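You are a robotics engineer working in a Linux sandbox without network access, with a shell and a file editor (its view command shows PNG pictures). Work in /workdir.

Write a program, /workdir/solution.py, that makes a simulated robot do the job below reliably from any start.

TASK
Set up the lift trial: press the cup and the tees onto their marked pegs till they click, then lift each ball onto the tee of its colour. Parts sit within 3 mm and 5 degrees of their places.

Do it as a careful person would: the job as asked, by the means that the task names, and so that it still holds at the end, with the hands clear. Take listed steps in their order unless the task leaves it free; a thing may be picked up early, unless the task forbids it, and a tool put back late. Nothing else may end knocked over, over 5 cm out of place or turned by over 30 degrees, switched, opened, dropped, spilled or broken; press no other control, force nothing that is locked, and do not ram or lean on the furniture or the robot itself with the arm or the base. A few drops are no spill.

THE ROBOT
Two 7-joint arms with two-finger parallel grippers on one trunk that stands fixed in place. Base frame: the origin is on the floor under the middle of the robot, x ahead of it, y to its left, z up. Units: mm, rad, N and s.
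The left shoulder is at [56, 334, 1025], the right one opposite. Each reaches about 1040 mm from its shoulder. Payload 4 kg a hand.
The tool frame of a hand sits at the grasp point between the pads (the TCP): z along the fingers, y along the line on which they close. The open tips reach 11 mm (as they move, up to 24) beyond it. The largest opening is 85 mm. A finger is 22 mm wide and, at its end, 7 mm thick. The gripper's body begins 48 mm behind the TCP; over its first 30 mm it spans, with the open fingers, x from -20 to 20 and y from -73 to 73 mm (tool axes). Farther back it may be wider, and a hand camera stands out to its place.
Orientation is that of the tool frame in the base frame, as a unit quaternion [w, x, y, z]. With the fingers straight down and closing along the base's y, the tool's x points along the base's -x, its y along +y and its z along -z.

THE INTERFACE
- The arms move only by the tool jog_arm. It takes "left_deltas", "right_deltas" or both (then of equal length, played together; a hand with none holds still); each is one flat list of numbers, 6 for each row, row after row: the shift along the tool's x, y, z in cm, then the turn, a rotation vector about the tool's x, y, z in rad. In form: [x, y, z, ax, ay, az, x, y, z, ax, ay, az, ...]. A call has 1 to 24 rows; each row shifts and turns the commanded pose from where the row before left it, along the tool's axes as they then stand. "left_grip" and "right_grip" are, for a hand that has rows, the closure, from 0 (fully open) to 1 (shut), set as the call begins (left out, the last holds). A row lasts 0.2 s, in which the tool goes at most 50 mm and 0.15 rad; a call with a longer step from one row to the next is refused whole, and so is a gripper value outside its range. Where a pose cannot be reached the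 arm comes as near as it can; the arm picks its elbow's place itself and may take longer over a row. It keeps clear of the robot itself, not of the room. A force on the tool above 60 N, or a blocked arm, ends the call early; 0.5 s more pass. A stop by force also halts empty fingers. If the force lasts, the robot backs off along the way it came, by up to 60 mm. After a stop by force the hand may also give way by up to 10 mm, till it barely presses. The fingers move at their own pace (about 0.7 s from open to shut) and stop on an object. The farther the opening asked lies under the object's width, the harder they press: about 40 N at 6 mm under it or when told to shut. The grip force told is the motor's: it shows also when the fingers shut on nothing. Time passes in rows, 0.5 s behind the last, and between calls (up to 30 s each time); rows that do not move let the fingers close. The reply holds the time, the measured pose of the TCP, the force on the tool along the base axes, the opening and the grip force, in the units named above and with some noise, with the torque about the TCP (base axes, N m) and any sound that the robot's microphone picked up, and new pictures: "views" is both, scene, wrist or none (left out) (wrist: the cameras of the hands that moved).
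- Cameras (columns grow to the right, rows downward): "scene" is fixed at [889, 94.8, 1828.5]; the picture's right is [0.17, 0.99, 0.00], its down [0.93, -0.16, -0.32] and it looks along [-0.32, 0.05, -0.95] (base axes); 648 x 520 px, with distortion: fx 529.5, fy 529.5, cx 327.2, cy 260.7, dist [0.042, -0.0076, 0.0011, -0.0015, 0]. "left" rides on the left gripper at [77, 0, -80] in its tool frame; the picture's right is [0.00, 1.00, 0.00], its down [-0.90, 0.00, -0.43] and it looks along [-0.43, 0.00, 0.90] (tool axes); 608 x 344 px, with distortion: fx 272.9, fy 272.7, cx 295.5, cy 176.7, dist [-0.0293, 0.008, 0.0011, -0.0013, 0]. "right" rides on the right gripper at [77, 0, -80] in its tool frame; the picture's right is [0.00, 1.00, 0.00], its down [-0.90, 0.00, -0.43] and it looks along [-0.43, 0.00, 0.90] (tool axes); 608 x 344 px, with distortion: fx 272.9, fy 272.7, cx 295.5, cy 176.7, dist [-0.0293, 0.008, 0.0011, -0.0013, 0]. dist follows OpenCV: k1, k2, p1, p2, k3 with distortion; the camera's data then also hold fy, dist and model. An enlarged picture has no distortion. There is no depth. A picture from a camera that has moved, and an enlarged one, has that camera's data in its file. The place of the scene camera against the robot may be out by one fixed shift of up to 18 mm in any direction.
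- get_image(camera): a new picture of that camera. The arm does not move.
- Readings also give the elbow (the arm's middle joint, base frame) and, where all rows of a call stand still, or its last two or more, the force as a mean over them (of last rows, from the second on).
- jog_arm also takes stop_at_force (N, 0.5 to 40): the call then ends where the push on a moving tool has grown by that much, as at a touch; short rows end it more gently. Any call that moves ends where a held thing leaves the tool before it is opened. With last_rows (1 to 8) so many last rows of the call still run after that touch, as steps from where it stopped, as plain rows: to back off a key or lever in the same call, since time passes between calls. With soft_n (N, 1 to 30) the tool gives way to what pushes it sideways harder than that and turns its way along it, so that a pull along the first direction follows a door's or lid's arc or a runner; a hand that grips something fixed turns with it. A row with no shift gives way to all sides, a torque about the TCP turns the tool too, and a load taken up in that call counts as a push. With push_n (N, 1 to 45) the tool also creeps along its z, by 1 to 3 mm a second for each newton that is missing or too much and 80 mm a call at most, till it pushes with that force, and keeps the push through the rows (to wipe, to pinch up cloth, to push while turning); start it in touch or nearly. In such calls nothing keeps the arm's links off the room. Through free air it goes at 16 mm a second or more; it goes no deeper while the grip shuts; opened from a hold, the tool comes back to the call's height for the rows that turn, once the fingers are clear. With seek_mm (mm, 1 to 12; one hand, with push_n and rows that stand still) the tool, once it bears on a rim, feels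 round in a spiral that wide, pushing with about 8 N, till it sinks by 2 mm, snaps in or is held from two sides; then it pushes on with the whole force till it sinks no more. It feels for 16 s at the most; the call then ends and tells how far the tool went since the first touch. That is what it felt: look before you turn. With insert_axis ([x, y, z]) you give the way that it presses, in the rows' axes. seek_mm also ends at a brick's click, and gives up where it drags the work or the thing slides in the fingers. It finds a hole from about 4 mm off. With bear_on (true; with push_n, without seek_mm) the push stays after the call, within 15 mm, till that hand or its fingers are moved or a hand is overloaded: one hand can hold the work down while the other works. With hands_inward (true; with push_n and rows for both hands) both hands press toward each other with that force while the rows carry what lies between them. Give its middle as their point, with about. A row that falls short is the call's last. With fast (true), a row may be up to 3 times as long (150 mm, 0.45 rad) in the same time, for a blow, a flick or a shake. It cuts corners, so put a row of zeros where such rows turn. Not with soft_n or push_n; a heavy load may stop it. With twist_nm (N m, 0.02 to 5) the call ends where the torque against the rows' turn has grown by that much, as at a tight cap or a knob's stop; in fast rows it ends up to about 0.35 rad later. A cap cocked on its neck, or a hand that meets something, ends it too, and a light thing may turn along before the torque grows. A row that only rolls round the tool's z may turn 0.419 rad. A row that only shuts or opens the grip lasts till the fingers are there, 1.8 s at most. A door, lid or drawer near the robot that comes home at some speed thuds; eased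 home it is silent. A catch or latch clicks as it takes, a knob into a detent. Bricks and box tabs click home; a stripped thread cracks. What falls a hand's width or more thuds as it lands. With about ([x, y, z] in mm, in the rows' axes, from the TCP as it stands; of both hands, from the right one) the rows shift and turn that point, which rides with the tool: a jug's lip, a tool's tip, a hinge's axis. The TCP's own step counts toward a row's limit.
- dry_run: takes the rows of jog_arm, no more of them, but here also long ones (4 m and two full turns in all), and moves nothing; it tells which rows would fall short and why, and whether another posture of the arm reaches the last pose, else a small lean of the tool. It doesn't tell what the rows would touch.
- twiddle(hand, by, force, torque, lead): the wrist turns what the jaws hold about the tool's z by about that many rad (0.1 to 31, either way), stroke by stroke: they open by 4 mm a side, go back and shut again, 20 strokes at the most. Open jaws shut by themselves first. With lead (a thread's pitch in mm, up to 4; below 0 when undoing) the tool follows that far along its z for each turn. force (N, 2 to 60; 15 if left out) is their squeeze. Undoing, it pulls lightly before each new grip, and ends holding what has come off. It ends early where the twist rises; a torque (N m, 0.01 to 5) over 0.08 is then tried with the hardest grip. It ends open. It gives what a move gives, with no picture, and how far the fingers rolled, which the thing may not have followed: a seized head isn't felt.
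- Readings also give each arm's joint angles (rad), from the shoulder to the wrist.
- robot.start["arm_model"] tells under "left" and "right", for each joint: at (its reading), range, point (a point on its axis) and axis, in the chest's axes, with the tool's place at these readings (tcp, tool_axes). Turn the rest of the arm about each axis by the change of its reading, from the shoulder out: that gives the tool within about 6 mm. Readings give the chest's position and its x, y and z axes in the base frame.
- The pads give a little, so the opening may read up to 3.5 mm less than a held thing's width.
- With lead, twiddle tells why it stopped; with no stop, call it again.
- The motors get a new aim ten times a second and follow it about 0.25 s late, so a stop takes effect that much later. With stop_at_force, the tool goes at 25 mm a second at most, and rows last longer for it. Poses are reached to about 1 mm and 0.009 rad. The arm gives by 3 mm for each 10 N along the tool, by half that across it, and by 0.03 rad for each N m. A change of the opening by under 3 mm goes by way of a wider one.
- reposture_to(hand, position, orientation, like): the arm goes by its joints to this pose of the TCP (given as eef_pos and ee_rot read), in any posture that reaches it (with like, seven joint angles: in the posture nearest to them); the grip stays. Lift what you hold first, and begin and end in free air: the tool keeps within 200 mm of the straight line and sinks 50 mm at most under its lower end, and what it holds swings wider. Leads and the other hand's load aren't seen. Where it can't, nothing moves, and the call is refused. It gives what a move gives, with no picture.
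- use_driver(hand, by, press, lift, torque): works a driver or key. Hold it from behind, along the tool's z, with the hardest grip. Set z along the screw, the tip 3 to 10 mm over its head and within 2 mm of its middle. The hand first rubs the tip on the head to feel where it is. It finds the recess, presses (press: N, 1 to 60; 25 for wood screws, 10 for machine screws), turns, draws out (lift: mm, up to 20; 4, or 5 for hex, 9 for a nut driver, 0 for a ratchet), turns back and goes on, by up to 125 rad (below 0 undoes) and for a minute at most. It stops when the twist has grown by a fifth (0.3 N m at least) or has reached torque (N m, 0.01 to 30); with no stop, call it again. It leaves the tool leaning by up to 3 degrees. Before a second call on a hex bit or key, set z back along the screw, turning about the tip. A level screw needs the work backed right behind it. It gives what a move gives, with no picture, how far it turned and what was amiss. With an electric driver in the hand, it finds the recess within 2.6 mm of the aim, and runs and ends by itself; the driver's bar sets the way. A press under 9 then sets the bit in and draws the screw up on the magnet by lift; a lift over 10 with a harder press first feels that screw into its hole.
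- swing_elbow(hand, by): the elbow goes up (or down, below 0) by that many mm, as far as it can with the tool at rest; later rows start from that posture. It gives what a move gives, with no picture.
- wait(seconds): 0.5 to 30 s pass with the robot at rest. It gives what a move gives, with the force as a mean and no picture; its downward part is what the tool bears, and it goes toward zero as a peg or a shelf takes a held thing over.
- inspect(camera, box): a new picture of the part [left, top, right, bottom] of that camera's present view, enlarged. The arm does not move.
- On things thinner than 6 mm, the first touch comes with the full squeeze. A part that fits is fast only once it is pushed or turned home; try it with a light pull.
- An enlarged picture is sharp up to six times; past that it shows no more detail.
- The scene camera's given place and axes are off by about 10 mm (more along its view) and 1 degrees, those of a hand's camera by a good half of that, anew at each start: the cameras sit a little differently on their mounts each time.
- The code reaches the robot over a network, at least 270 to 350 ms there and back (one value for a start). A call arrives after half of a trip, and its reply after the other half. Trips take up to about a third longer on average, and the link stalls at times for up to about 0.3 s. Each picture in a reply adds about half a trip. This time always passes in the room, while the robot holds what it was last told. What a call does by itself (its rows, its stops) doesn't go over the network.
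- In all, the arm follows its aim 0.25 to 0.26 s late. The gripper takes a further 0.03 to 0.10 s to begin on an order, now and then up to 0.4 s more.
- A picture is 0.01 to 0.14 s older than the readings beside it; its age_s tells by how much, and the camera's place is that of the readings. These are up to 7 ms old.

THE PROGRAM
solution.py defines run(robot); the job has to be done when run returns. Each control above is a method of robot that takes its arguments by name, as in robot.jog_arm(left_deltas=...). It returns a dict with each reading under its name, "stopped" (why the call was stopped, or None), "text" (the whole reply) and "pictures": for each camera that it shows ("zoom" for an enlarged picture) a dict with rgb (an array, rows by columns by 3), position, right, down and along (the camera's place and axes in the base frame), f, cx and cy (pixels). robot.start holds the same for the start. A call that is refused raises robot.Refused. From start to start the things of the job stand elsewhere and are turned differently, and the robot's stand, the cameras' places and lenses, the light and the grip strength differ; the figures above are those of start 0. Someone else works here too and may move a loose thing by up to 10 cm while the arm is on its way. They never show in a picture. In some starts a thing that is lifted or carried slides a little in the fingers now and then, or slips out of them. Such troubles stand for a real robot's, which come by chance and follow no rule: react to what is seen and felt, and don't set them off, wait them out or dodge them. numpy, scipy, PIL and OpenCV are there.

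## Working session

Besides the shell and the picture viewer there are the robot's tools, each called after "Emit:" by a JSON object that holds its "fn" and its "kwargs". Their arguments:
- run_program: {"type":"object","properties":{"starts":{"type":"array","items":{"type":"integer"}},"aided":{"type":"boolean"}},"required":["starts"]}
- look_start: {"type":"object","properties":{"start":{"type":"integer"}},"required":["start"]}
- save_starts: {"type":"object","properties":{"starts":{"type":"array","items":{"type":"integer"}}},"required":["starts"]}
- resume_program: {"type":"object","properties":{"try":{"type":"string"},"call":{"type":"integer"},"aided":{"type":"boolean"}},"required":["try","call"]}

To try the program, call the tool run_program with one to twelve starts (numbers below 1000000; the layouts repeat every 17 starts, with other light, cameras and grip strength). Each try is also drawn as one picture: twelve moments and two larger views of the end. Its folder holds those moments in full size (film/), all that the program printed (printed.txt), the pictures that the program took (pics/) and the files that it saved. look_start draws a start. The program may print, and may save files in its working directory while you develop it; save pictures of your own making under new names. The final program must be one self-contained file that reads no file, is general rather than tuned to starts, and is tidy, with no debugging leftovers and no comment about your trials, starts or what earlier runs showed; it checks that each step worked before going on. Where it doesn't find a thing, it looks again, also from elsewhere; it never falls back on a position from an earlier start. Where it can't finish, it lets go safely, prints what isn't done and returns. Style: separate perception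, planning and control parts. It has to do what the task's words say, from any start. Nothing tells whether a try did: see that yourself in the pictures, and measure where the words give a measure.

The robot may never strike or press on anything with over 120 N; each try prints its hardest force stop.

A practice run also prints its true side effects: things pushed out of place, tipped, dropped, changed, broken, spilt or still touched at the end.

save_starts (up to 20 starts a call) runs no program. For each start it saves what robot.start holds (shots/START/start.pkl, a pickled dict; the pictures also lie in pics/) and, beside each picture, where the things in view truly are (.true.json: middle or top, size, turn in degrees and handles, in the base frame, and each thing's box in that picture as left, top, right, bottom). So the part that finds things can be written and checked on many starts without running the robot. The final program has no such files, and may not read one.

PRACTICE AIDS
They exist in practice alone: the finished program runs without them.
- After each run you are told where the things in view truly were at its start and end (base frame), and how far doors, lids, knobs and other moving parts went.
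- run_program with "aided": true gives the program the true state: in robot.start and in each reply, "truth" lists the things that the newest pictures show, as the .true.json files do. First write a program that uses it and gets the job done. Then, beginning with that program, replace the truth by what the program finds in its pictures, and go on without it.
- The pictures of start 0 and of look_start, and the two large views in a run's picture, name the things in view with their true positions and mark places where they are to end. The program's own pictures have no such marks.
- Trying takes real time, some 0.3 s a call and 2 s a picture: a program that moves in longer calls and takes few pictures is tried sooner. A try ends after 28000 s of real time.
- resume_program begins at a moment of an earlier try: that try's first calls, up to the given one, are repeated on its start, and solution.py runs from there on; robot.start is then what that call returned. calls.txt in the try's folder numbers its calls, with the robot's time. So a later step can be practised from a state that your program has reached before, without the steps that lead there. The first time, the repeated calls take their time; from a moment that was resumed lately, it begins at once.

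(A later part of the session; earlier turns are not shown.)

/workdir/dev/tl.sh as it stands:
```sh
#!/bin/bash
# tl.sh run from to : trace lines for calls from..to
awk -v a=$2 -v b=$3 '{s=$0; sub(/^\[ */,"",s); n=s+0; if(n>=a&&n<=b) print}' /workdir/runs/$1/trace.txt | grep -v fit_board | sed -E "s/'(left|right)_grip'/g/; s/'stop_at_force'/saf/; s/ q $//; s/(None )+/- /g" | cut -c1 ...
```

```bash
cd /workdir; dev/tl.sh 021_start159 46 68 230 | grep -v "jog\|repos"; dev/tl.sh 021_start159 258 325 250 | grep -v "repos\|{g: 0.0}" | cut -c1-250
```

```text
[ 47 t=120.7] PRINT Setback: the cup slipped out of the fingers.
[ 49 t=124.3] ===== cup
[ 53 t=130.6] ev11 update - 1.9s  | board 1.00 | 0.95 0.92 0.96 0.95 0.98 ? 0.97 0.95 0.99 0.98 0.84
[ 60 t=139.5] ev12 update - 10.3s cup:[-0.6, -0.8, 0.1] axis [0.14, -0.99, -0.01] true tilt 90 | board 0.95 | 0.95 0.92 0.96 0.95 0.98 0.75 0.98 0.95 0.93 0.97 0.96
[ 66 t=159.0] ev13 update - 0.3s  | board 0.94 | - 0.71 0.98 0.95 0.82 0.96 0.94
[ 68 t=164.6] PRINT The cup is left for later: there is no way to take it.
[ 68 t=164.6] ===== red tee
[258 t=460.2] jog right 2 {} [746.6, -83.1, 926.9] gap 41.0 F [0.0, 0.4, -0.9]
[260 t=461.5] jog right 1 {} [746.9, -83.5, 957.4] gap 41.0 F [0.4, 0.3, -0.3]
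[268 t=473.1] ev74 update - 0.5s  | board 0.86 | 0.92 0.96 0.90 0.94 0.92 0.98 0.95 0.90 0.95 0.94 0.92
[268 t=473.1] ===== cup
[270 t=481.0] jog right 19 {g: 0.19} [668.4, -293.9, 813.3] gap 69.2 F [1.2, -0.5, 0.9] q [-0.0, -0.6, 1.4, -1.0]
[272 t=481.0] ev75 update - 0.4s  | board 0.82 | 0.93 0.85 0.94 0.92 0.98 0.90 - 0.87 0.81 0.86 0.91
[272 t=481.0] ev76 refine True 0.2s cup:[1.1, -12.5, 0.3] axis [-0.13, 0.99, -0.0] true tilt 90 match 0.97 moved [10.0, -77.0, -0.5]
[272 t=481.0] PRINT Setback: the cup has moved.
[273 t=483.9] jog right 2 {} [667.3, -294.6, 863.4] gap 69.2 F [0.7, 0.3, -0.6]
[274 t=486.2] ===== cup
[275 t=486.2] dry_run right hand would fall short: row 7, 8, 9, 10, 11, 12, 13, 14, 15, 16, 17, 18, 19, 20, 21, 22, 23 (row 7: joint 6 at its end (1 is at the shoulder); short by 24.
[276 t=486.2] dry_run right hand would fall short: row 7, 8, 9, 10, 11, 12, 13, 14, 15, 16, 17, 18, 19, 20, 21, 22, 23 (row 7: joint 6 at its end (1 is at the shoulder); short by 15.
[277 t=486.2] dry_run right hand would fall short: row 7, 8, 9, 10, 11, 12, 13, 14, 15, 16, 17, 18 (row 7: joint 6 at its end (1 is at the shoulder); short by 4.0 mm and 0.07 rad; an
[278 t=490.2] jog right 3 {} [666.6, -296.3, 958.0] gap 69.2 F [0.0, -0.3, 0.8]
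[282 t=501.8] jog left 22 {g: 0.19} [660.4, -260.0, 812.4] gap 69.2 F [-0.8, 0.1, -0.1] q [0.0, -0.7, 0.9, -1.9]
[284 t=501.8] ev77 update - 0.2s  | board 0.96 | 0.94 0.92 0.96 0.95 0.98 0.72 - 0.97 0.97 0.93
[284 t=501.8] ev78 refine True 0.2s cup:[-0.3, 0.0, 0.2] axis [0.14, -0.99, 0.03] true tilt 90 match 0.75 moved [-10.3, 77.9, -1.1]
[284 t=501.8] PRINT Setback: the cup has moved.
[285 t=504.6] jog left 2 {} [659.7, -258.6, 861.9] gap 69.2 F [0.3, 0.6, 0.4]
[286 t=506.9] ===== cup
[287 t=509.6] jog left 3 {} [661.0, -259.4, 955.4] gap 69.2 F [-0.3, -0.3, -0.8]
[291 t=520.9] jog right 19 {g: 0.19} [665.2, -294.2, 813.8] gap 69.2 F [1.2, 0.8, 0.6] q [-0.0, -0.6, 1.4, -1.0]
[293 t=520.9] ev79 update - 0.3s  | board 0.84 | 0.94 0.84 0.93 0.89 0.95 0.83 - 0.67 0.88 0.93 0.93
[293 t=520.9] ev80 refine True 0.2s cup:[1.5, -12.7, 0.2] axis [-0.13, 0.99, -0.0] true tilt 90 match 0.95 moved [10.6, -78.2, 0.9]
[293 t=520.9] PRINT Setback: the cup has moved.
[294 t=523.8] jog right 2 {} [666.1, -294.4, 864.2] gap 69.2 F [-1.0, 0.9, 0.8]
[295 t=526.1] ===== cup
[296 t=526.1] dry_run right hand would fall short: row 7, 8, 9, 10, 11, 12, 13, 14, 15, 16, 17, 18, 19, 20, 21, 22, 23, 24 (row 7: joint 6 at its end (1 is at the shoulder); short by
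[297 t=526.1] dry_run right hand would fall short: row 7, 8, 9, 10, 11, 12, 13, 14, 15, 16, 17, 18, 19, 20, 21, 22, 23 (row 7: joint 6 at its end (1 is at the shoulder); short by 19.
[298 t=526.1] dry_run right hand would fall short: row 7, 8, 9, 10, 11, 12, 13, 14, 15, 16, 17, 18, 19, 20 (row 7: joint 6 at its end (1 is at the shoulder); short by 10.0 mm and 0.1
[299 t=530.1] jog right 3 {} [667.0, -294.4, 957.7] gap 69.2 F [-0.3, 0.1, -0.1]
[303 t=541.2] jog left 22 {g: 0.19} [663.3, -260.2, 812.2] gap 69.3 F [0.2, -0.4, 0.7] q [-0.0, -0.7, 0.9, -1.9]
[305 t=541.2] ev81 update - 0.2s  | board 0.96 | 0.95 0.92 0.96 0.95 0.98 0.74 - 0.97 0.98 0.93
[305 t=541.2] ev82 refine True 0.2s cup:[1.5, -12.9, -0.2] axis [-0.13, 0.99, 0.01] true tilt 90 match 0.77 moved [0.0, -0.2, -0.6]
[306 t=545.6] jog left 2 {saf: 8} [659.7, -261.0, 761.3] gap 69.3 F [0.4, 1.2, -0.2]
[307 t=546.9] jog left 2 {} [662.7, -259.3, 762.3] gap 69.3 F [0.0, -0.8, -0.1]
[308 t=546.9] ev83 update - 0.0s  | board - | - 0.77 - None
[308 t=546.9] ev84 refine True 0.1s cup:[1.7, -13.1, 0.1] axis [-0.13, 0.99, 0.01] true tilt 90 match 0.78 moved [0.2, -0.2, 0.3]
[309 t=549.4] jog left 1 {g: 1.0} [662.8, -259.2, 763.1] gap 55.8 F [-0.5, -0.4, 0.9]
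[311 t=555.8] jog left 24 {} [628.5, -149.2, 910.1] gap 55.8 F [-0.3, -0.1, -0.9] q [0.4, 0.1, 1.4, -1.3]
[312 t=558.1] jog left 6 {} [652.1, -160.1, 909.1] gap 55.8 F [-0.8, 0.7, -0.5] q [0.5, 0.5, 0.7, -1.4]
[314 t=558.1] ev85 refine_held True 0.1s cup:[-0.5, 0.6, -13.6] axis [-0.0, -0.0, 1.0] true tilt 179 match 0.97 moved [-0.6, -1.2, 0.1] axis [-0.002, -0.004, 1.0]
[314 t=558.1] ev86 update - 0.3s  | board 0.76 | 0.95 0.91 0.95 0.95 0.98 0.95 0.93 0.89 0.87 0.85 0.74
[315 t=562.0] jog left 5 {} [744.0, -152.4, 910.5] gap 55.8 F [0.3, 0.0, -0.4]
[316 t=566.7] jog left 5 {saf: 8} [742.3, -151.7, 814.2] gap 55.8 F [0.3, 0.7, -0.6]
[317 t=585.9] jog left 4 {'push_n': 25, 'seek_mm': 4} [742.8, -151.4, 785.8] gap 55.8 F [1.4, -0.3, 6.9] q  the left tool went since the first touch: [0.4, 0.6, 0.0]
[318 t=587.2] jog left 4 {saf: 3} [741.4, -151.1, 785.7] gap 55.8 F [0.0, -0.7, -0.2] q  stopped in row 2 (left hand): the force on the tool changed by as much as was asked; the commanded pose now li
[319 t=588.4] jog left 1 {g: 0.19} [740.3, -149.9, 785.7] gap 69.4 F [1.0, -0.3, -0.7]
[320 t=589.6] jog left 2 {} [741.6, -148.7, 836.8] gap 69.4 F [-0.4, 0.6, -0.5]
[320 t=589.6] ===== red ball
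[322 t=593.0] jog left 3 {} [740.2, -150.1, 956.6] gap 69.4 F [-0.2, -0.1, -0.1]
[323 t=597.4] jog left 17 {g: 0.38} [739.1, 322.0, 823.2] gap 53.6 F [0.2, 0.1, -0.5] q [-0.7, 0.4, 0.6, 0.6]
[325 t=597.4] ev88 update - 0.3s  | board 0.82 | 0.97 0.88 0.95 - 0.97 0.23 0.73 0.91 0.94 0.88 0.90
[325 t=597.4] ev89 refine True 0.0s red ball:[-0.3, 0.7, -2.3] match 0.99 moved [-0.4, 0.2, -1.3]
```

```bash
cd /workdir && wc -l src/main.py && sed -n 1,420p src/main.py
```

```text
1572 src/main.py
"""Sets up the lift trial: clicks the cup and the tees onto their pegs, then puts each ball on its tee.

Lengths are in mm and in the robot's base frame unless said otherwise. A pose of a hand is
[x, y, z, heading, tilt]: the fingers close along a level line and lean by the tilt toward the
heading (both in degrees), and the hand's camera is on the heading's side.
"""
import contextlib
import copy
import itertools
import math
from typing import NamedTuple

import cv2
import numpy as np
from numpy.linalg import norm
from scipy import ndimage
from scipy.spatial.transform import Rotation

# ======================================================================================
# The kit
# ======================================================================================

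UP = np.array([0.0, 0.0, 1.0])
TEE_HEIGHTS = {"red": 35, "yellow": 60, "green": 85, "blue": 110, "purple": 135}
PEG_PLACES = {"red": 0, "yellow": 58, "green": 116, "blue": 174, "purple": 232, "black": 300}
PEG_HEIGHT = 11.7
DISC_RADIUS = 19
FOOT_HEIGHT = 12
SEAT_DEPTH = 3.3  # how far a ball sinks into a tee's ring


def unit(vector):
    return vector / norm(vector)


def circle(axis, count=48):
    """Points on the unit circle round an axis."""
    side = unit(np.cross(axis, UP if abs(axis[2]) < 0.9 else (1.0, 0.0, 0.0)))
    angles = np.linspace(0, 2 * math.pi, count, endpoint=False)[:, None]
    return np.cos(angles) * side + np.sin(angles) * np.cross(axis, side)


def level_direction(heading):
    return np.array([math.cos(math.radians(heading)), math.sin(math.radians(heading)), 0.0])


def heading_of(vector):
    return math.degrees(math.atan2(vector[1], vector[0]))


class Body:
    """A rigid thing with an origin and an axis. The origin is None while its place is not known."""

    def __init__(self, name, colour):
        self.name, self.colour = name, colour
        self.origin, self.axis = None, UP
        self.placed = False  # whether it sits where the job wants it
        self.hint = None  # where to look first when it is lost

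    def at(self, origin, axis=UP):
        twin = copy.copy(self)
        twin.origin, twin.axis = origin, axis
        return twin

    def moved(self, turn, shift):
        return self.at(turn @ self.origin + shift, turn @ self.axis)

    def squared(self):
        """A copy of a thing that is given in tool axes, centred and lined up between the pads."""
        return self.at(self.origin * (1, 0, 1), unit(self.axis * (1, 0, 1)))

    def take_place_of(self, twin):
        self.origin, self.axis = twin.origin, twin.axis

    def lose(self):
        self.hint, self.origin, self.placed = self.middle, None, False

    @property
    def lost(self):
        return self.origin is None

    @property
    def upright(self):
        return self.axis[2] > 0.97

    @property
    def on_end(self):
        """Whether it stands, either way up."""
        return abs(self.axis[2]) > 0.97


class Stack(Body):
    """Cylinders (radius, from, to) along the axis; the origin is the middle of the underside."""

    def __init__(self, name, colour, cylinders, grips=()):
        super().__init__(name, colour)
        self.cylinders = cylinders
        self.grips = grips  # level along the axis and width of the places to hold it by, from the top down
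        self.height = cylinders[-1][2]
        self.width = 2 * cylinders[-1][0]
        self.radius = max(radius for radius, _, _ in cylinders)

    def flipped(self):
        return self.at(self.origin + self.height * self.axis, -self.axis)

    @property
    def middle(self):
        return self.origin + self.axis * self.height / 2

    @property
    def foot(self):
        """The point of its support that it rests on."""
        return self.origin if self.upright else np.array([*self.middle[:2], self.surface()[:, 2].min()])

    def solids(self, _eye):
        ring = circle(self.axis)
        return [np.vstack([self.origin + radius * ring + self.axis * end for end in ends])
                for radius, *ends in self.cylinders]

    def surface(self):
        ring = circle(self.axis, 20)
        return np.vstack([self.origin + radius * ring + self.axis * level
                          for radius, low, high in self.cylinders
                          for level in np.linspace(low, high, 2 + int((high - low) / 10))])

    def distance(self, points):
        along = (points - self.origin) @ self.axis
        off = norm(points - self.origin - along[:, None] * self.axis, axis=1)
        return np.min([np.hypot(np.maximum(off - radius, 0), along - np.clip(along, low, high))
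                       for radius, low, high in self.cylinders], axis=0)


class Ball(Body):
    """A ball; the origin is its middle."""

    radius = 20.0
    width = height = 2 * radius
    grips = ((0, width),)

    @property
    def middle(self):
        return self.origin

    @property
    def foot(self):
        return self.origin - self.radius * UP

    def solids(self, eye):
        sight = self.origin - eye
        share = min(self.radius ** 2 / (sight @ sight), 1.0)
        return [self.origin - share * sight + self.radius * math.sqrt(1 - share) * circle(unit(sight))]

    def surface(self):
        ring = circle(UP, 20)
        return np.vstack([self.origin + self.radius * (math.cos(angle) * ring + math.sin(angle) * UP)
                          for angle in np.linspace(-math.pi / 2, math.pi / 2, 11)])

    def distance(self, points):
        return norm(points - self.origin, axis=1) - self.radius


class Plate(Body):
    """A flat block on the table; the origin lies on its top and the axis runs along it."""

    def __init__(self, name, colour, along, across, thickness):
        super().__init__(name, colour)
        self.along, self.across, self.thickness = along, across, thickness

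    def point(self, along, across=0.0, up=0.0):
        return self.origin + along * self.axis + across * np.cross(UP, self.axis) + up * UP

    @property
    def middle(self):
        return self.point(np.mean(self.along))

    def coordinates(self, point):
        return np.array([self.axis, np.cross(UP, self.axis)]) @ (point - self.origin)

    def lies_under(self, point):
        along, across = self.coordinates(point)
        return self.along[0] < along < self.along[1] and self.across[0] < across < self.across[1]

    def in_front(self, point, margin):
        """The place nearest to a point that is alongside the plate, on the robot's side, by a margin or more."""
        along, across = self.coordinates(point)
        low, high = np.add(self.across, (-margin, margin))
        across = min(across, low) if self.coordinates(np.zeros(3))[1] < 0 else max(across, high)
        return self.point(np.clip(along, *np.add(self.along, (-margin, margin))), across)

    def solids(self, _eye):
        corners = itertools.product(self.along, self.across, (-self.thickness, 0))
        return [np.array([self.point(*corner) for corner in corners])]

    def surface(self):
        steps = [np.linspace(low, high, (high - low) // 8) for low, high in (self.along, self.across)]
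        return self.point(*(grid.reshape(-1, 1) for grid in np.meshgrid(*steps)))


class Board(Plate):
    """The trial board; the origin is the foot of the red peg."""

    def __init__(self):
        super().__init__("board", "black", (-35, 335), (-44, 37), 11.3)

    def lose(self):
        self.hint = self.middle

    @property
    def lost(self):
        return self.origin is None or self.hint is not None

    def peg(self, colour):
        return self.point(PEG_PLACES[colour])

    def surface(self):
        pegs = [self.peg(colour) + PEG_HEIGHT * UP + 6 * circle(UP, 8) for colour in PEG_PLACES]
        return np.vstack([super().surface(), *pegs])


def make_tee(colour):
    top = TEE_HEIGHTS[colour]
    cylinders = [(16, 0, FOOT_HEIGHT), (10, FOOT_HEIGHT, top - 7), (14, top - 7, top)]
    stem = [(top / 2, 20)] if top > 50 else []
    return Stack(f"{colour} tee", colour, cylinders, [(top - 3.5, 28), *stem, (FOOT_HEIGHT / 2, 32)])


def make_cup():
    return Stack("cup", "black", [(20, 0, FOOT_HEIGHT), (28, FOOT_HEIGHT, 66)], [(53, 56), (25, 56)])


# ======================================================================================
# Perception: pictures, the outlines of the kit in them, and what is known of the table
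# ======================================================================================

# Middle of the hue, half its range (degrees) and least saturation, with the table taken as white.
HUES = {"red": (358, 14, 0.38), "yellow": (55, 16.5, 0.42), "green": (125, 38, 0.22),
        "blue": (224, 19, 0.32), "purple": (275, 27, 0.25)}
GAMMA = 2.2
BENCH = ((400, 1000), (-650, 650))  # x and y of the part of the room that the hands can serve
USUAL_TABLE_HEIGHT = 730.0  # where the search for the board begins; its height is then measured

# How far a fit is expected to shift (x, y, z) and turn (about x, y, z, in rad) what it fits.
SLIDING = (20, 20, 0, 0, 0, 0.1)
LEVEL = (30, 30, 30, 0, 0, 0.1)
STANDING = (20, 20, 0.3, 0, 0, 0)
LYING = (20, 20, 4, 0.1, 0.1, 0.4)
ROLLING = (20, 20, 10, 0, 0, 0)
IN_HAND = (4, 0.5, 2, 0.005, 0.05, 0.005)
MOUNT_SLACK = (6, 6, 12, 0.01, 0.01, 0.01)

# How far from an outline a fit seeks edges, round after round.
NEAR_REACHES = (10, 7, 4, 3, 2)
FAR_REACHES = (24, 18, 14, *NEAR_REACHES)

GOOD_MATCH, FAIR_MATCH, NO_MATCH = 0.8, 0.55, 0.25  # shares of an outline that lie on edges
CLEARLY_BETTER = 0.03  # the least gain in that share for which a part's ends are taken to be swapped
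LEAST_POINTS, LEAST_OUTLINE = 14, 45  # how many points and how much length of an outline it takes to judge it
POINT_SPACING = 2  # pixels between the points of an outline


class Camera:
    """What is learnt about one camera: the error of its mount and the colour of the table in it."""

    def __init__(self, name):
        self.name = name
        self.on_hand = name != "scene"
        self.mount = np.zeros(6)  # shift and rotation vector, in the camera's axes
        self.slack = np.array(MOUNT_SLACK) * (1 if self.on_hand else 2)
        self.whites = []

    def nudge(self, change):
        self.mount = self.mount + change

    def learn_white(self, rgb):
        pixels = rgb[::4, ::4].reshape(-1, 3).astype(float)
        high, low = pixels.max(axis=1), pixels.min(axis=1)
        table = (low > 0.64 * high) & (high > 0.7 * np.percentile(high, 97))
        if table.mean() > 0.1 or not self.whites:
            self.whites.append(np.median(pixels[table] if table.any() else pixels, axis=0))
        return np.median(self.whites, axis=0)


def bounds(pixels, margin=0):
    return (pixels.min(axis=0) - margin).tolist() + (pixels.max(axis=0) + margin).tolist()


def profiles(images, pixels, normals, steps):
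    """The values of each image at these steps along the normal of each pixel."""
    probes = (pixels[:, None] + normals[:, None] * steps[:, None]).T[::-1]
    return np.array([ndimage.map_coordinates(image, probes, float, order=1, mode="nearest").T for image in images])


class Patch:
    """The picture of one convex solid: a convex polygon that knows its corners in space."""

    def __init__(self, view, points):
        pixels = view.project(points)
        order = cv2.convexHull(pixels.astype(np.float32), returnPoints=False)[:, 0]
        self.points, self.pixels = points[order], pixels[order]
        sides = np.roll(self.pixels, -1, axis=0) - self.pixels
        self.lengths = np.maximum(norm(sides, axis=1), 1e-9)
        self.normals = sides[:, ::-1] * (1, -1) / self.lengths[:, None]
        self.offsets = (self.normals * self.pixels).sum(axis=1)
        self.box = bounds(pixels)
        self.range = norm(points.mean(axis=0) - view.eye)
        self.top = points[:, 2].max()

    def overlaps(self, box):
        return self.box[0] < box[2] and box[0] < self.box[2] and self.box[1] < box[3] and box[1] < self.box[3]

    def covers(self, pixels, margin):
        return (pixels @ self.normals.T - self.offsets).max(axis=1) < margin

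    def rim(self):
        """Points in space that lie evenly round the patch, and the normals there."""
        ends = np.cumsum(self.lengths)
        marks = np.linspace(0, ends[-1], int(np.clip(ends[-1] / POINT_SPACING, 8, 400)), endpoint=False)
        side = np.searchsorted(ends, marks, side="right")
        to_go = ((ends[side] - marks) / self.lengths[side])[:, None]
        points = to_go * self.points[side] + (1 - to_go) * np.roll(self.points, -1, axis=0)[side]
        return points, self.normals[side]


class View:
    """One picture, with its camera's geometry and the parts of the robot that may be in it."""

    def __init__(self, picture, camera, robot_solids):
        self.camera, self.robot_solids = camera, robot_solids
        self.told_eye = np.array(picture["position"], float)
        told_axes = np.column_stack([picture["right"], picture["down"], picture["along"]])
        self.told_axes = Rotation.from_matrix(told_axes).as_matrix()
        self.focal = np.array([picture["f"], picture.get("fy", picture["f"])], float)
        self.centre = np.array([picture["cx"], picture["cy"]], float)
        self.distortion = np.array(picture.get("dist", np.zeros(5)), float)
        self.size = np.array(picture["rgb"].shape[1::-1])
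        balanced = (picture["rgb"] / camera.learn_white(picture["rgb"])).astype(np.float32)
        hsv = cv2.cvtColor(cv2.GaussianBlur(balanced, (0, 0), 0.6), cv2.COLOR_RGB2HSV)
        self.hue, self.saturation, self.value = cv2.split(hsv)
        self.light = cv2.split(cv2.GaussianBlur(balanced ** GAMMA, (0, 0), 0.6))
        self.layers, self.known_patches = {}, {}

    # Geometry

    @property
    def eye(self):
        return self.told_eye + self.told_axes @ self.camera.mount[:3]

    @property
    def axes(self):
        return self.told_axes @ cv2.Rodrigues(self.camera.mount[3:])[0]

    def depth(self, points):
        return (points - self.eye) @ self.axes[:, 2]

    def project(self, points):
        local = (points - self.eye) @ self.axes
        flat = local[:, :2] / np.maximum(local[:, 2:], 1.0)
        k1, k2, p1, p2, k3 = self.distortion
        x, y = np.clip(flat, -1.5, 1.5).T
        r2 = x * x + y * y
        skew = np.column_stack([2 * p1 * x * y + p2 * (r2 + 2 * x * x), 2 * p2 * x * y + p1 * (r2 + 2 * y * y)])
        return (flat * (1 + r2 * (k1 + r2 * (k2 + r2 * k3)))[:, None] + skew) * self.focal + self.centre

    def cast(self, pixels, height):
        """Where the rays through these pixels meet the level plane at that height."""
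        flat = ((pixels - self.centre) / self.focal).reshape(-1, 1, 2)
        flat = cv2.undistortPoints(flat, np.eye(3), self.distortion)[:, 0]
        rays = np.column_stack([flat, np.ones(len(flat))]) @ self.axes.T
        return self.eye + rays * (height - self.eye[2]) / np.minimum(rays[:, 2:], -0.05)

    def shows(self, pixels, border=3):
        return ((pixels > border) & (pixels < self.size - 1 - border)).all(axis=1)

    def patches(self, body=None):
        """The patches of a body, or of the robot if none is given."""
        key = (self.camera.mount.tobytes(), body and (body.name, body.origin.tobytes(), body.axis.tobytes()))
        if key not in self.known_patches:
            solids = body.solids(self.eye) if body else self.robot_solids
            self.known_patches[key] = [Patch(self, solid) for solid in solids if self.depth(solid).min() > 5]
        return self.known_patches[key]

    # Colour

    def layer(self, colour):
        """Where the picture has this colour (0 or 1), and how strong the colour is there."""
        if colour not in self.layers:
            if colour == "black":
                dark = self.value < np.clip(0.72 * cv2.dilate(self.value, np.ones((11, 11))), 0.45, 0.7)
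                member = dark & ((self.saturation < 0.35) | (self.value < 0.15))
                tone = -np.minimum(self.value, 1.0)
            else:
                middle, spread, least = HUES[colour]
                near = abs((self.hue - middle + 180) % 360 - 180) < spread
                member = near & (self.saturation > least) & (self.value > 0.1)
                tone = near * self.saturation * self.value
            self.layers[colour] = member.astype(np.uint8), tone
        return self.layers[colour]

    def blobs(self, colour, least_width, height, others):
        """The pixels of each blot of a colour on the bench that the known bodies do not explain."""
        mask = self.layer(colour)[0].copy()
        alike = [patch for other in others if other.colour == colour for patch in self.patches(other)]
        for patch in alike + (self.patches() if colour == "black" else []):
            cv2.fillConvexPoly(mask, np.clip(patch.pixels, -5000, 5000).round().astype(np.int32), 0)
        span = max(3, round(0.4 * least_width * self.focal[0] / max(self.eye[2] - height, 100)))
        mask = cv2.morphologyEx(mask, cv2.MORPH_OPEN, cv2.getStructuringElement(cv2.MORPH_ELLIPSE, (span, span)))
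        count, labels, stats, centres = cv2.connectedComponentsWithStats(mask)
        return [np.argwhere(labels == label)[:, ::-1].astype(float) for label in range(1, count)
                if stats[label, cv2.CC_STAT_AREA] > 2 * span ** 2
                and on_bench(self.cast(centres[label], height)[0])]

    def share_of(self, colour, pixels):
        columns, rows = pixels[self.shows(pixels)].round().astype(int).T
        return self.layer(colour)[0][rows, columns].sum() / max(len(rows), 1)

    def contrast(self, body):
        """How much more of the body's colour the picture has at its place than round it; None if out of view."""
        points, normals = self.outline(body)
        if not len(points):
            return None
```

```bash
cd /workdir && sed -n 420,860p src/main.py
```

```text
            return None
        around = self.project(points) + 14 * normals * self.scale(points)[:, None]
        return self.share_of(body.colour, self.project(body.surface()[::3])) - self.share_of(body.colour, around)

    def is_bare(self, points):
        pixels = self.project(points)
        columns, rows = pixels.round().astype(int).T
        return self.shows(pixels).all() and ((self.value[rows, columns] > 0.55)
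                                             & (self.saturation[rows, columns] < 0.25)).all()

    # Outlines

    def outline(self, body):
        """Points in space that make up the body's outline, with the outward normals in the picture."""
        patches = self.patches(body)
        points, normals = [np.empty((0, 3))], [np.empty((0, 2))]
        for patch in (patch for patch in patches if patch.overlaps((0, 0, *self.size))):
            rim, outward = patch.rim()
            pixels = self.project(rim)
            keep = self.shows(pixels)
            for other in patches:
                if other is not patch:
                    keep &= ~other.covers(pixels, 0.5)
            points.append(rim[keep])
            normals.append(outward[keep])
        return np.vstack(points), np.vstack(normals)

    def hides(self, body, points, pixels, others):
        """Which of the body's points are behind something, or in front of something of its own colour."""
        hidden = ~self.shows(pixels)
        box, ranges = bounds(pixels, 3), norm(points - self.eye, axis=1)
        for patch in self.patches():
            if patch.overlaps(box):
                hidden |= patch.covers(pixels, 3)
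        for other in others:
            for patch in self.patches(other):
                if patch.overlaps(box):
                    in_front = (patch.range < ranges) & (patch.top > points[:, 2] + 1)
                    hidden |= patch.covers(pixels, 2) & (in_front | (other.colour == body.colour))
        return hidden

    def edges(self, body, others, reach):
        """The outline's points that are in view, their normals, and how many pixels farther out the
        picture has an edge of the body's colour (NaN where there is none within reach, in mm)."""
        points, normals = self.outline(body)
        if len(points):
            seen = ~self.hides(body, points, self.project(points), others)
            points, normals = points[seen], normals[seen]
        if not len(points):
            return points, normals, np.empty(0)
        pixels = self.project(points)
        span = max(3.0, reach * self.scale(points).mean())
        steps = np.arange(-span - 2.5, span + 2.75, 0.5)
        member, tone = profiles(self.layer(body.colour), pixels, normals, steps)
        fall = -ndimage.gaussian_filter1d(tone, 1.5, order=1)[:, 5:-5]
        fall *= (member[:, :-10] > 0.5) & (member[:, 10:] < 0.5)
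        offsets = steps[5 + np.argmax(fall / (1 + (steps[5:-5] / span) ** 2), axis=1)]
        offsets += self.to_steepest(pixels + normals * offsets[:, None], normals)
        false = self.hides(body, points, pixels + normals * offsets[:, None], others)
        return points, normals, np.where((fall.max(axis=1) > 0) & ~false, offsets, np.nan)

    def to_steepest(self, pixels, normals):
        """How far it is from pixels near an edge, along the normals, to where the light changes most."""
        steps = np.arange(-3, 3.25, 0.5)
        light = profiles(self.light, pixels, normals, steps)
        contrast = light[..., -3] - light[..., 2]
        slope = np.maximum(ndimage.gaussian_filter1d((light * contrast[..., None]).sum(axis=0), 1, order=1), 1e-9)
        shifts = np.zeros(len(pixels))
        for _ in range(3):
            weights = slope * np.exp(-0.5 * ((steps - shifts[:, None]) / 1.2) ** 2)
            shifts = weights @ steps / weights.sum(axis=1)
        return shifts

    def scale(self, points):
        """Pixels to a millimetre at these points."""
        return self.focal[0] / self.depth(points)

    def pulls(self, points, normals):
        """How many pixels the points go along their normals for each millimetre along the base's axes."""
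        local = (points - self.eye) @ self.axes
        nearing = (normals * local[:, :2]).sum(axis=1) / local[:, 2]
        return self.scale(points)[:, None] * np.column_stack([normals, -nearing]) @ self.axes.T


def on_bench(point):
    return all(low < value < high for value, (low, high) in zip(point, BENCH))


class Group:
    """Bodies that a fit moves as one, about a pivot and within a slack along some axes, with any riders."""

    def __init__(self, bodies, slack, pivot, axes=np.eye(3), riders=()):
        self.bodies, self.slack, self.pivot, self.axes, self.riders = bodies, slack, pivot, axes, riders

    def nudge(self, change):
        turn, pivot = cv2.Rodrigues(self.axes @ change[3:])[0], self.pivot + self.axes @ change[:3]
        for body in (*self.bodies, *self.riders):
            body.take_place_of(body.moved(turn, pivot - turn @ self.pivot))
        self.pivot = pivot


def loose_group(thing, turning=True):
    """A loose thing with the freedom that it has on what is under it."""
    slack = ROLLING if isinstance(thing, Ball) else LYING if turning and not thing.on_end else STANDING
    return Group([thing], slack, thing.middle)


def wrench(levers, pulls, axes):
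    return np.hstack([pulls @ axes, np.cross(levers, pulls) @ axes])


def robust_step(slopes, misses, total, width):
    """The least-squares step that makes up the misses, heeds little those far beyond the width, and keeps
    the total of all steps small."""
    step, weights = np.zeros_like(total), np.ones_like(misses)
    for _ in range(6):
        weighted = slopes.T * weights
        step = np.linalg.solve(weighted @ slopes + np.eye(len(total)), weighted @ misses - total)
        weights = 1 / (1 + ((misses - slopes @ step) / width) ** 2)
    return step


class Finding(NamedTuple):
    """A copy of a thing at a place where pictures show it, and how well they do."""

    sure: bool
    share: float
    twin: Body

    def rank(self):
        return self.sure, self.share


class World:
    """What is known about the board and the things of the job, and how pictures bring it up to date."""

    def __init__(self):
        self.board = Board()
        self.rest = Plate("ball rest", "wood", (-85, 85), (-54, 54), 14)
        self.discs = [Stack(f"{colour} disc", colour, [(DISC_RADIUS, 0, 0)]) for colour in TEE_HEIGHTS]
        self.tees = {colour: make_tee(colour) for colour in TEE_HEIGHTS}
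        self.parts = [make_cup(), *self.tees.values()]
        self.balls = [Ball(f"{colour} ball", colour) for colour in TEE_HEIGHTS]
        self.things = self.balls + self.parts
        self.table = USUAL_TABLE_HEIGHT
        self.overview = None  # a scene picture with the arms out of the way
        self.snags = []  # where fingertips have met something unforeseen

    # What is where

    def goal(self, thing):
        """Where the thing's foot belongs."""
        rise = TEE_HEIGHTS[thing.colour] - SEAT_DEPTH if isinstance(thing, Ball) else 0
        return self.board.peg(thing.colour) + rise * UP

    def at_goal(self, thing):
        return thing.at(self.goal(thing) + (thing.radius * UP if isinstance(thing, Ball) else 0))

    def is_at_goal(self, thing):
        return thing.upright and norm(thing.foot - self.goal(thing)) < 4

    def goal_is_free(self, thing):
        room = self.at_goal(thing)
        return all(room.distance(other.surface()).min() > 1 for other in self.things
                   if other is not thing and not other.lost and not other.placed)

    def floor(self, point):
        return self.board.origin[2] if self.board.lies_under(point) else self.table

    def others(self, body):
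        return [other for other in (self.board, *self.discs, *self.things)
                if other.origin is not None and other.name != body.name]

    def obstacles(self, thing):
        """Points on all that a hand has to keep clear of while it handles a thing."""
        bodies = [body for body in self.others(thing) if body not in self.discs]
        if not self.rest.lost and not self.rest.lies_under(thing.middle):
            bodies.append(self.rest)
        return np.vstack([body.surface() for body in bodies] + self.snags)

    def marks(self):
        """The coloured bodies that move with the board."""
        return self.discs + [thing for thing in self.things if thing.placed and thing.colour != "black"]

    def put_board(self, origin, axis):
        self.board.origin, self.board.axis = origin, axis
        self.table = origin[2] - self.board.thickness
        for disc in self.discs:
            disc.origin = self.board.peg(disc.colour)
        for thing in self.things:
            if thing.placed:
                thing.take_place_of(self.at_goal(thing))

    def put_rest(self):
        """Places the ball rest under the balls, if they lie in their two rows."""
        spots = np.array([ball.origin[:2] for ball in self.balls if not ball.lost], np.float32).reshape(-1, 2)
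        if len(spots) == len(self.balls):
            middle, sides, turn = cv2.minAreaRect(spots)
            if max(sides) < self.rest.along[1] - self.rest.along[0]:
                self.rest.origin = np.array([*middle, self.table + self.rest.thickness])
                self.rest.axis = level_direction(turn + 90 * (sides[0] < sides[1]))

    def free_spots(self, near, radius):
        """Bare places on the table, the nearest first."""
        steps = np.arange(-270, 271, 30)
        spots = [np.array([near[0] + dx, near[1] + dy, self.table]) for dx in steps for dy in steps]
        pattern = np.vstack([share * radius * circle(UP, 12) for share in (0.3, 0.65, 1)])
        spots = [spot for spot in spots if on_bench(spot) and self.overview.is_bare(spot + pattern)]
        return sorted(spots, key=lambda spot: norm(spot - near))

    # Fitting outlines to edges

    def match(self, bodies, views, lenience=1.0):
        """The share of the bodies' visible outline that lies on edges; None if too little is in view."""
        shares, length = [], 0
        for body, view in itertools.product(bodies, views):
            points, _, offsets = view.edges(body, self.others(body), 3 * lenience)
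            tolerance = lenience * (1 + 0.7 * view.scale(points))
            shares.extend(np.nan_to_num(np.exp(-0.5 * (offsets / tolerance) ** 2)))
            length += (POINT_SPACING / view.scale(points)).sum()
        return np.mean(shares) if len(shares) >= LEAST_POINTS and length >= LEAST_OUTLINE else None

    def fit(self, groups, views, cameras=(), reaches=NEAR_REACHES):
        """Moves the groups, and corrects the mounts of the cameras given, till the outlines lie on the edges."""
        movers = [*groups, *cameras]
        slack = np.concatenate([mover.slack for mover in movers])
        total = np.concatenate([np.zeros(6 * len(groups)), *(camera.mount / camera.slack for camera in cameras)])
        for reach in reaches:
            slopes, misses = [], []
            for group, view in itertools.product(groups, views):
                for body in group.bodies:
                    points, normals, offsets = view.edges(body, self.others(body), reach)
                    hit = np.isfinite(offsets)
                    pulls = view.pulls(points[hit], normals[hit])
                    slope = np.zeros((hit.sum(), len(movers), 6))
                    slope[:, movers.index(group)] = wrench(points[hit] - group.pivot, pulls, group.axes)
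                    if view.camera in cameras:
                        slope[:, movers.index(view.camera)] = -wrench(points[hit] - view.eye, pulls, view.axes)
                    slopes.append(slope.reshape(-1, len(slack)) * slack)
                    misses.append(offsets[hit])
            step = robust_step(np.vstack(slopes), np.concatenate(misses), total, 0.4 * reach)
            total += step
            for mover, change in zip(movers, (step * slack).reshape(-1, 6)):
                mover.nudge(change)

    def settled(self, thing, views, turning=True):
        """A copy of a loose thing, fitted to the pictures; a lying one may be kept from turning."""
        twin = copy.copy(thing)
        if thing.on_end and not isinstance(thing, Ball):
            level = self.floor(thing.middle) + (0 if thing.upright else thing.height)
            twin = thing.at(np.append(thing.middle[:2], level), np.sign(thing.axis[2]) * UP)
        self.fit([loose_group(twin, turning)], views)
        return twin.at(twin.origin + max(self.table - twin.foot[2], 0) * UP, twin.axis)

    # The board

    def spot_board(self, view):
        """A rough place of the board from a row of coloured blots at the pegs' spacing, or None."""
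        spots = []
        for colour in TEE_HEIGHTS:
            height = self.table + self.board.thickness + self.tees[colour].placed * TEE_HEIGHTS[colour] / 2
            spots += [(PEG_PLACES[colour], view.cast(blob.mean(axis=0), height)[0, :2])
                      for blob in view.blobs(colour, 20, height, [])]
        best, best_votes = None, 3.0
        for (place_a, spot_a), (place_b, spot_b) in itertools.combinations(spots, 2):
            if place_a != place_b and abs(norm(spot_b - spot_a) / (place_b - place_a) - 1) < 0.15:
                axis = unit(spot_b - spot_a)
                origin = (spot_a + spot_b - (place_a + place_b) * axis) / 2
                votes = sum(1 / (1 + (norm(origin + place * axis - spot) / 10) ** 4) for place, spot in spots)
                if votes > best_votes:
                    origin = np.append(origin, self.table + self.board.thickness)
                    best, best_votes = self.board.at(origin, np.append(axis, 0)), votes
        return best

    def fit_board(self, views, slack=SLIDING, cameras=(), groups=(), reaches=NEAR_REACHES):
        board = Group(self.marks(), slack, self.board.middle, riders=[self.board])
        self.fit([board, *groups], views, cameras, reaches)
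        self.put_board(self.board.origin, self.board.axis)

    def find_board(self, views, slack=SLIDING, cameras=()):
        """Finds the board anew; tells whether that worked, and leaves the old place if not."""
        before = self.board.origin, self.board.axis
        for board in filter(None, map(self.spot_board, views)):
            self.put_board(board.origin, board.axis)
            self.fit_board(views, slack, cameras, reaches=FAR_REACHES)
            if (self.match(self.marks(), views) or 0) > FAIR_MATCH:
                return True
            for camera in cameras:
                camera.mount = np.zeros(6)
        if before[0] is not None:
            self.put_board(*before)
        return False

    def check_board(self, views):
        """Finds the board again if the pictures show that it has moved; it is lost if that fails."""
        share = self.match(self.marks(), views, 2)
        if share is None and not self.board.lost:
            return
        if (share or 0) > FAIR_MATCH or self.find_board(views):
            self.board.hint = None
        elif (share or 0) < NO_MATCH:
            self.board.lose()

    def calibrate(self, hand_views, scene_view):
        """Finds the board and the things, and corrects all cameras' mounts by them; tells whether that worked."""
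        for camera, views in itertools.groupby(hand_views, lambda view: view.camera):
            if not self.find_board(list(views), LEVEL, [camera]):
                return False
        self.fit_board(hand_views, LEVEL)
        if (self.match(self.discs, hand_views) or 0) < GOOD_MATCH:
            return False
        views, self.overview = [*hand_views, scene_view], scene_view
        board = self.spot_board(scene_view)
        if board:
            scene_view.camera.mount[:3] += scene_view.told_axes.T @ (self.board.middle - board.middle)
        self.fit_board(views, LEVEL, [scene_view.camera], reaches=FAR_REACHES)
        self.update(views)
        groups = [loose_group(thing) for thing in self.things if not thing.lost]
        self.fit_board(views, LEVEL, [scene_view.camera], groups)
        self.put_rest()
        return True

    # The loose things

    def guesses(self, thing, views, lying):
        """Rough places of a thing: one for each blot of its colour, or several if it may be lying."""
        rise = thing.radius if lying else thing.height / 2
        for view in views:
            for blob in view.blobs(thing.colour, 0.7 * thing.width, self.table + rise, self.others(thing)):
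                floor = self.floor(view.cast(blob.mean(axis=0), self.table + rise)[0])
                spots = view.cast(blob[::len(blob) // 300 + 1], floor + rise)
                middle = spots.mean(axis=0)
                if isinstance(thing, Ball):
                    yield thing.at(view.cast(blob.mean(axis=0), floor + rise + 7)[0])
                elif not lying:
                    yield thing.at(middle - rise * UP)
                else:
                    long_way = heading_of(np.linalg.svd(spots - middle, full_matrices=False)[2][0])
                    squat = thing.height < 3 * thing.radius
                    for turn, slope in itertools.product(range(0, 360, 45 if squat else 180), (0, 0.7)[:1 + squat]):
                        axis = unit(level_direction(long_way + turn) + slope * UP)
                        yield thing.at(middle + 8 * slope * UP - axis * thing.height / 2, axis)

    def likely_guesses(self, thing, views, lying):
        """The thing's last place, then the guesses at which its colour stands out and its outline suits best."""
        rated = {}
        for guess in [*([] if lying else [self.at_goal(thing)]), *self.guesses(thing, views, lying)]:
            if not any(norm(guess.middle - other.middle) < 5 and guess.axis @ other.axis > 0.99 for other in rated):
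                contrasts = [contrast for contrast in (view.contrast(guess) for view in views) if contrast is not None]
                rated[guess] = sum(contrasts) / (len(contrasts) + 1)
        likely = sorted((guess for guess in rated if rated[guess] > 0.08), key=rated.get)[-40:]
        likely.sort(key=lambda guess: -rated[guess] - (self.match([guess], views, 4) or 0))
        return likely if thing.lost or thing.on_end == lying else [thing, *likely]

    def right_way_round(self, thing, views):
        """A fitted thing as it is, or with its ends swapped if that suits the pictures clearly better."""
        if isinstance(thing, Ball):
            return thing
        twin = self.settled(thing.flipped(), views)
        gain = (self.match([twin], views) or 0) - (self.match([thing], views) or 0)
        return twin if gain > CLEARLY_BETTER else thing

    def finding(self, thing, twin, views):
        """Judges a fitted place of a thing. It takes two pictures to be sure of one far from its last place."""
        share = self.match([twin], views) or 0
        near = not thing.lost and norm(twin.middle - thing.middle) < 130
        sure = share > FAIR_MATCH and (near or sum((self.match([twin], [view]) or 0) > FAIR_MATCH for view in views) > 1)
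        return Finding(sure, share, twin)

    def best_finding(self, thing, views):
        best = Finding(False, 0, None)
        for lying in (False,) if isinstance(thing, Ball) else (False, True):
            guesses = self.likely_guesses(thing, views, lying)[:10 if lying else 4]
            findings = [self.finding(thing, self.settled(guess, views), views) for guess in guesses]
            if findings:
                twin = self.right_way_round(max(findings, key=Finding.rank).twin, views)
                best = max(best, self.finding(thing, twin, views), key=Finding.rank)
            if best.sure and best.share > GOOD_MATCH:
                break
        return best

    def search(self, thing, views):
        """Looks for a thing all over the pictures; tells whether it was found. A doubtful place is kept as a hint."""
        sure, share, twin = self.best_finding(thing, views)
        if sure:
            home = self.at_goal(thing)
            thing.placed = (thing.placed or isinstance(thing, Ball)) and norm(twin.middle - home.middle) < 15
            thing.take_place_of(home if thing.placed else twin)
        elif share > FAIR_MATCH:
            thing.hint = twin.middle
        return sure

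    def update(self, views, held=None):
        """Checks all that is known against new pictures, and finds again what has moved."""
        self.check_board(views)
        for thing in self.things:
            if self.board.lost or thing is held:
                continue
            if thing.lost:
                self.search(thing, views)
                continue
            share = self.match([thing], views, 2)
            if share is None or share > FAIR_MATCH or self.search(thing, views):
                continue
            clicked = thing.placed and not isinstance(thing, Ball)
            if share < NO_MATCH and not clicked:
                thing.lose()

    def adopt(self, thing, twin, view):
        """Moves a thing to a fitted place that the picture bears out; False if the picture speaks against it."""
        share = self.match([twin], [view])
        if (share or 0) > FAIR_MATCH:
            thing.take_place_of(twin)
        return share is None or share > FAIR_MATCH

    def refine(self, thing, view, turning):
        """Measures a loose thing closely; False if it is not there."""
        twin = self.settled(thing, [view], turning)
        return self.adopt(thing, self.right_way_round(twin, [view]) if turning else twin, view)

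    def refine_held(self, thing, view, grasp_point, tool_axes):
        """Measures how a thing sits in the fingers; False if it is not near where it should be."""
        twin = copy.copy(thing)
        slack = IN_HAND[:3] + (0, 0, 0) if isinstance(thing, Ball) else IN_HAND
        self.fit([Group([twin], slack, grasp_point, tool_axes)], [view])
        return self.adopt(thing, twin, view)


# ======================================================================================
# Planning: poses and routes that are in reach and keep clear of things
# ======================================================================================

WRIST_SETBACK = 309  # from the wrist's joint to the grasp point
ARM_SPAN = (350, 715)  # from the shoulder to the wrist's joint
CAMERA_PLACE = np.array([77.0, 0.0, -80.0])
CAMERA_SIGHT = np.array([-0.43, 0.0, 0.90])
WORK_TILT = 30
UPRIGHT_TILTS = (10, 72)  # the tilts at which a hand may stand a thing up
TRAVEL_HEIGHT = 228  # over the table: the fingers pass over a ball on the tallest tee
HOVER = 50  # over a grasp: the fingers are above the thing
FINGER_WIDTH, FINGERTIP_MARGIN = 22, 2.5
```

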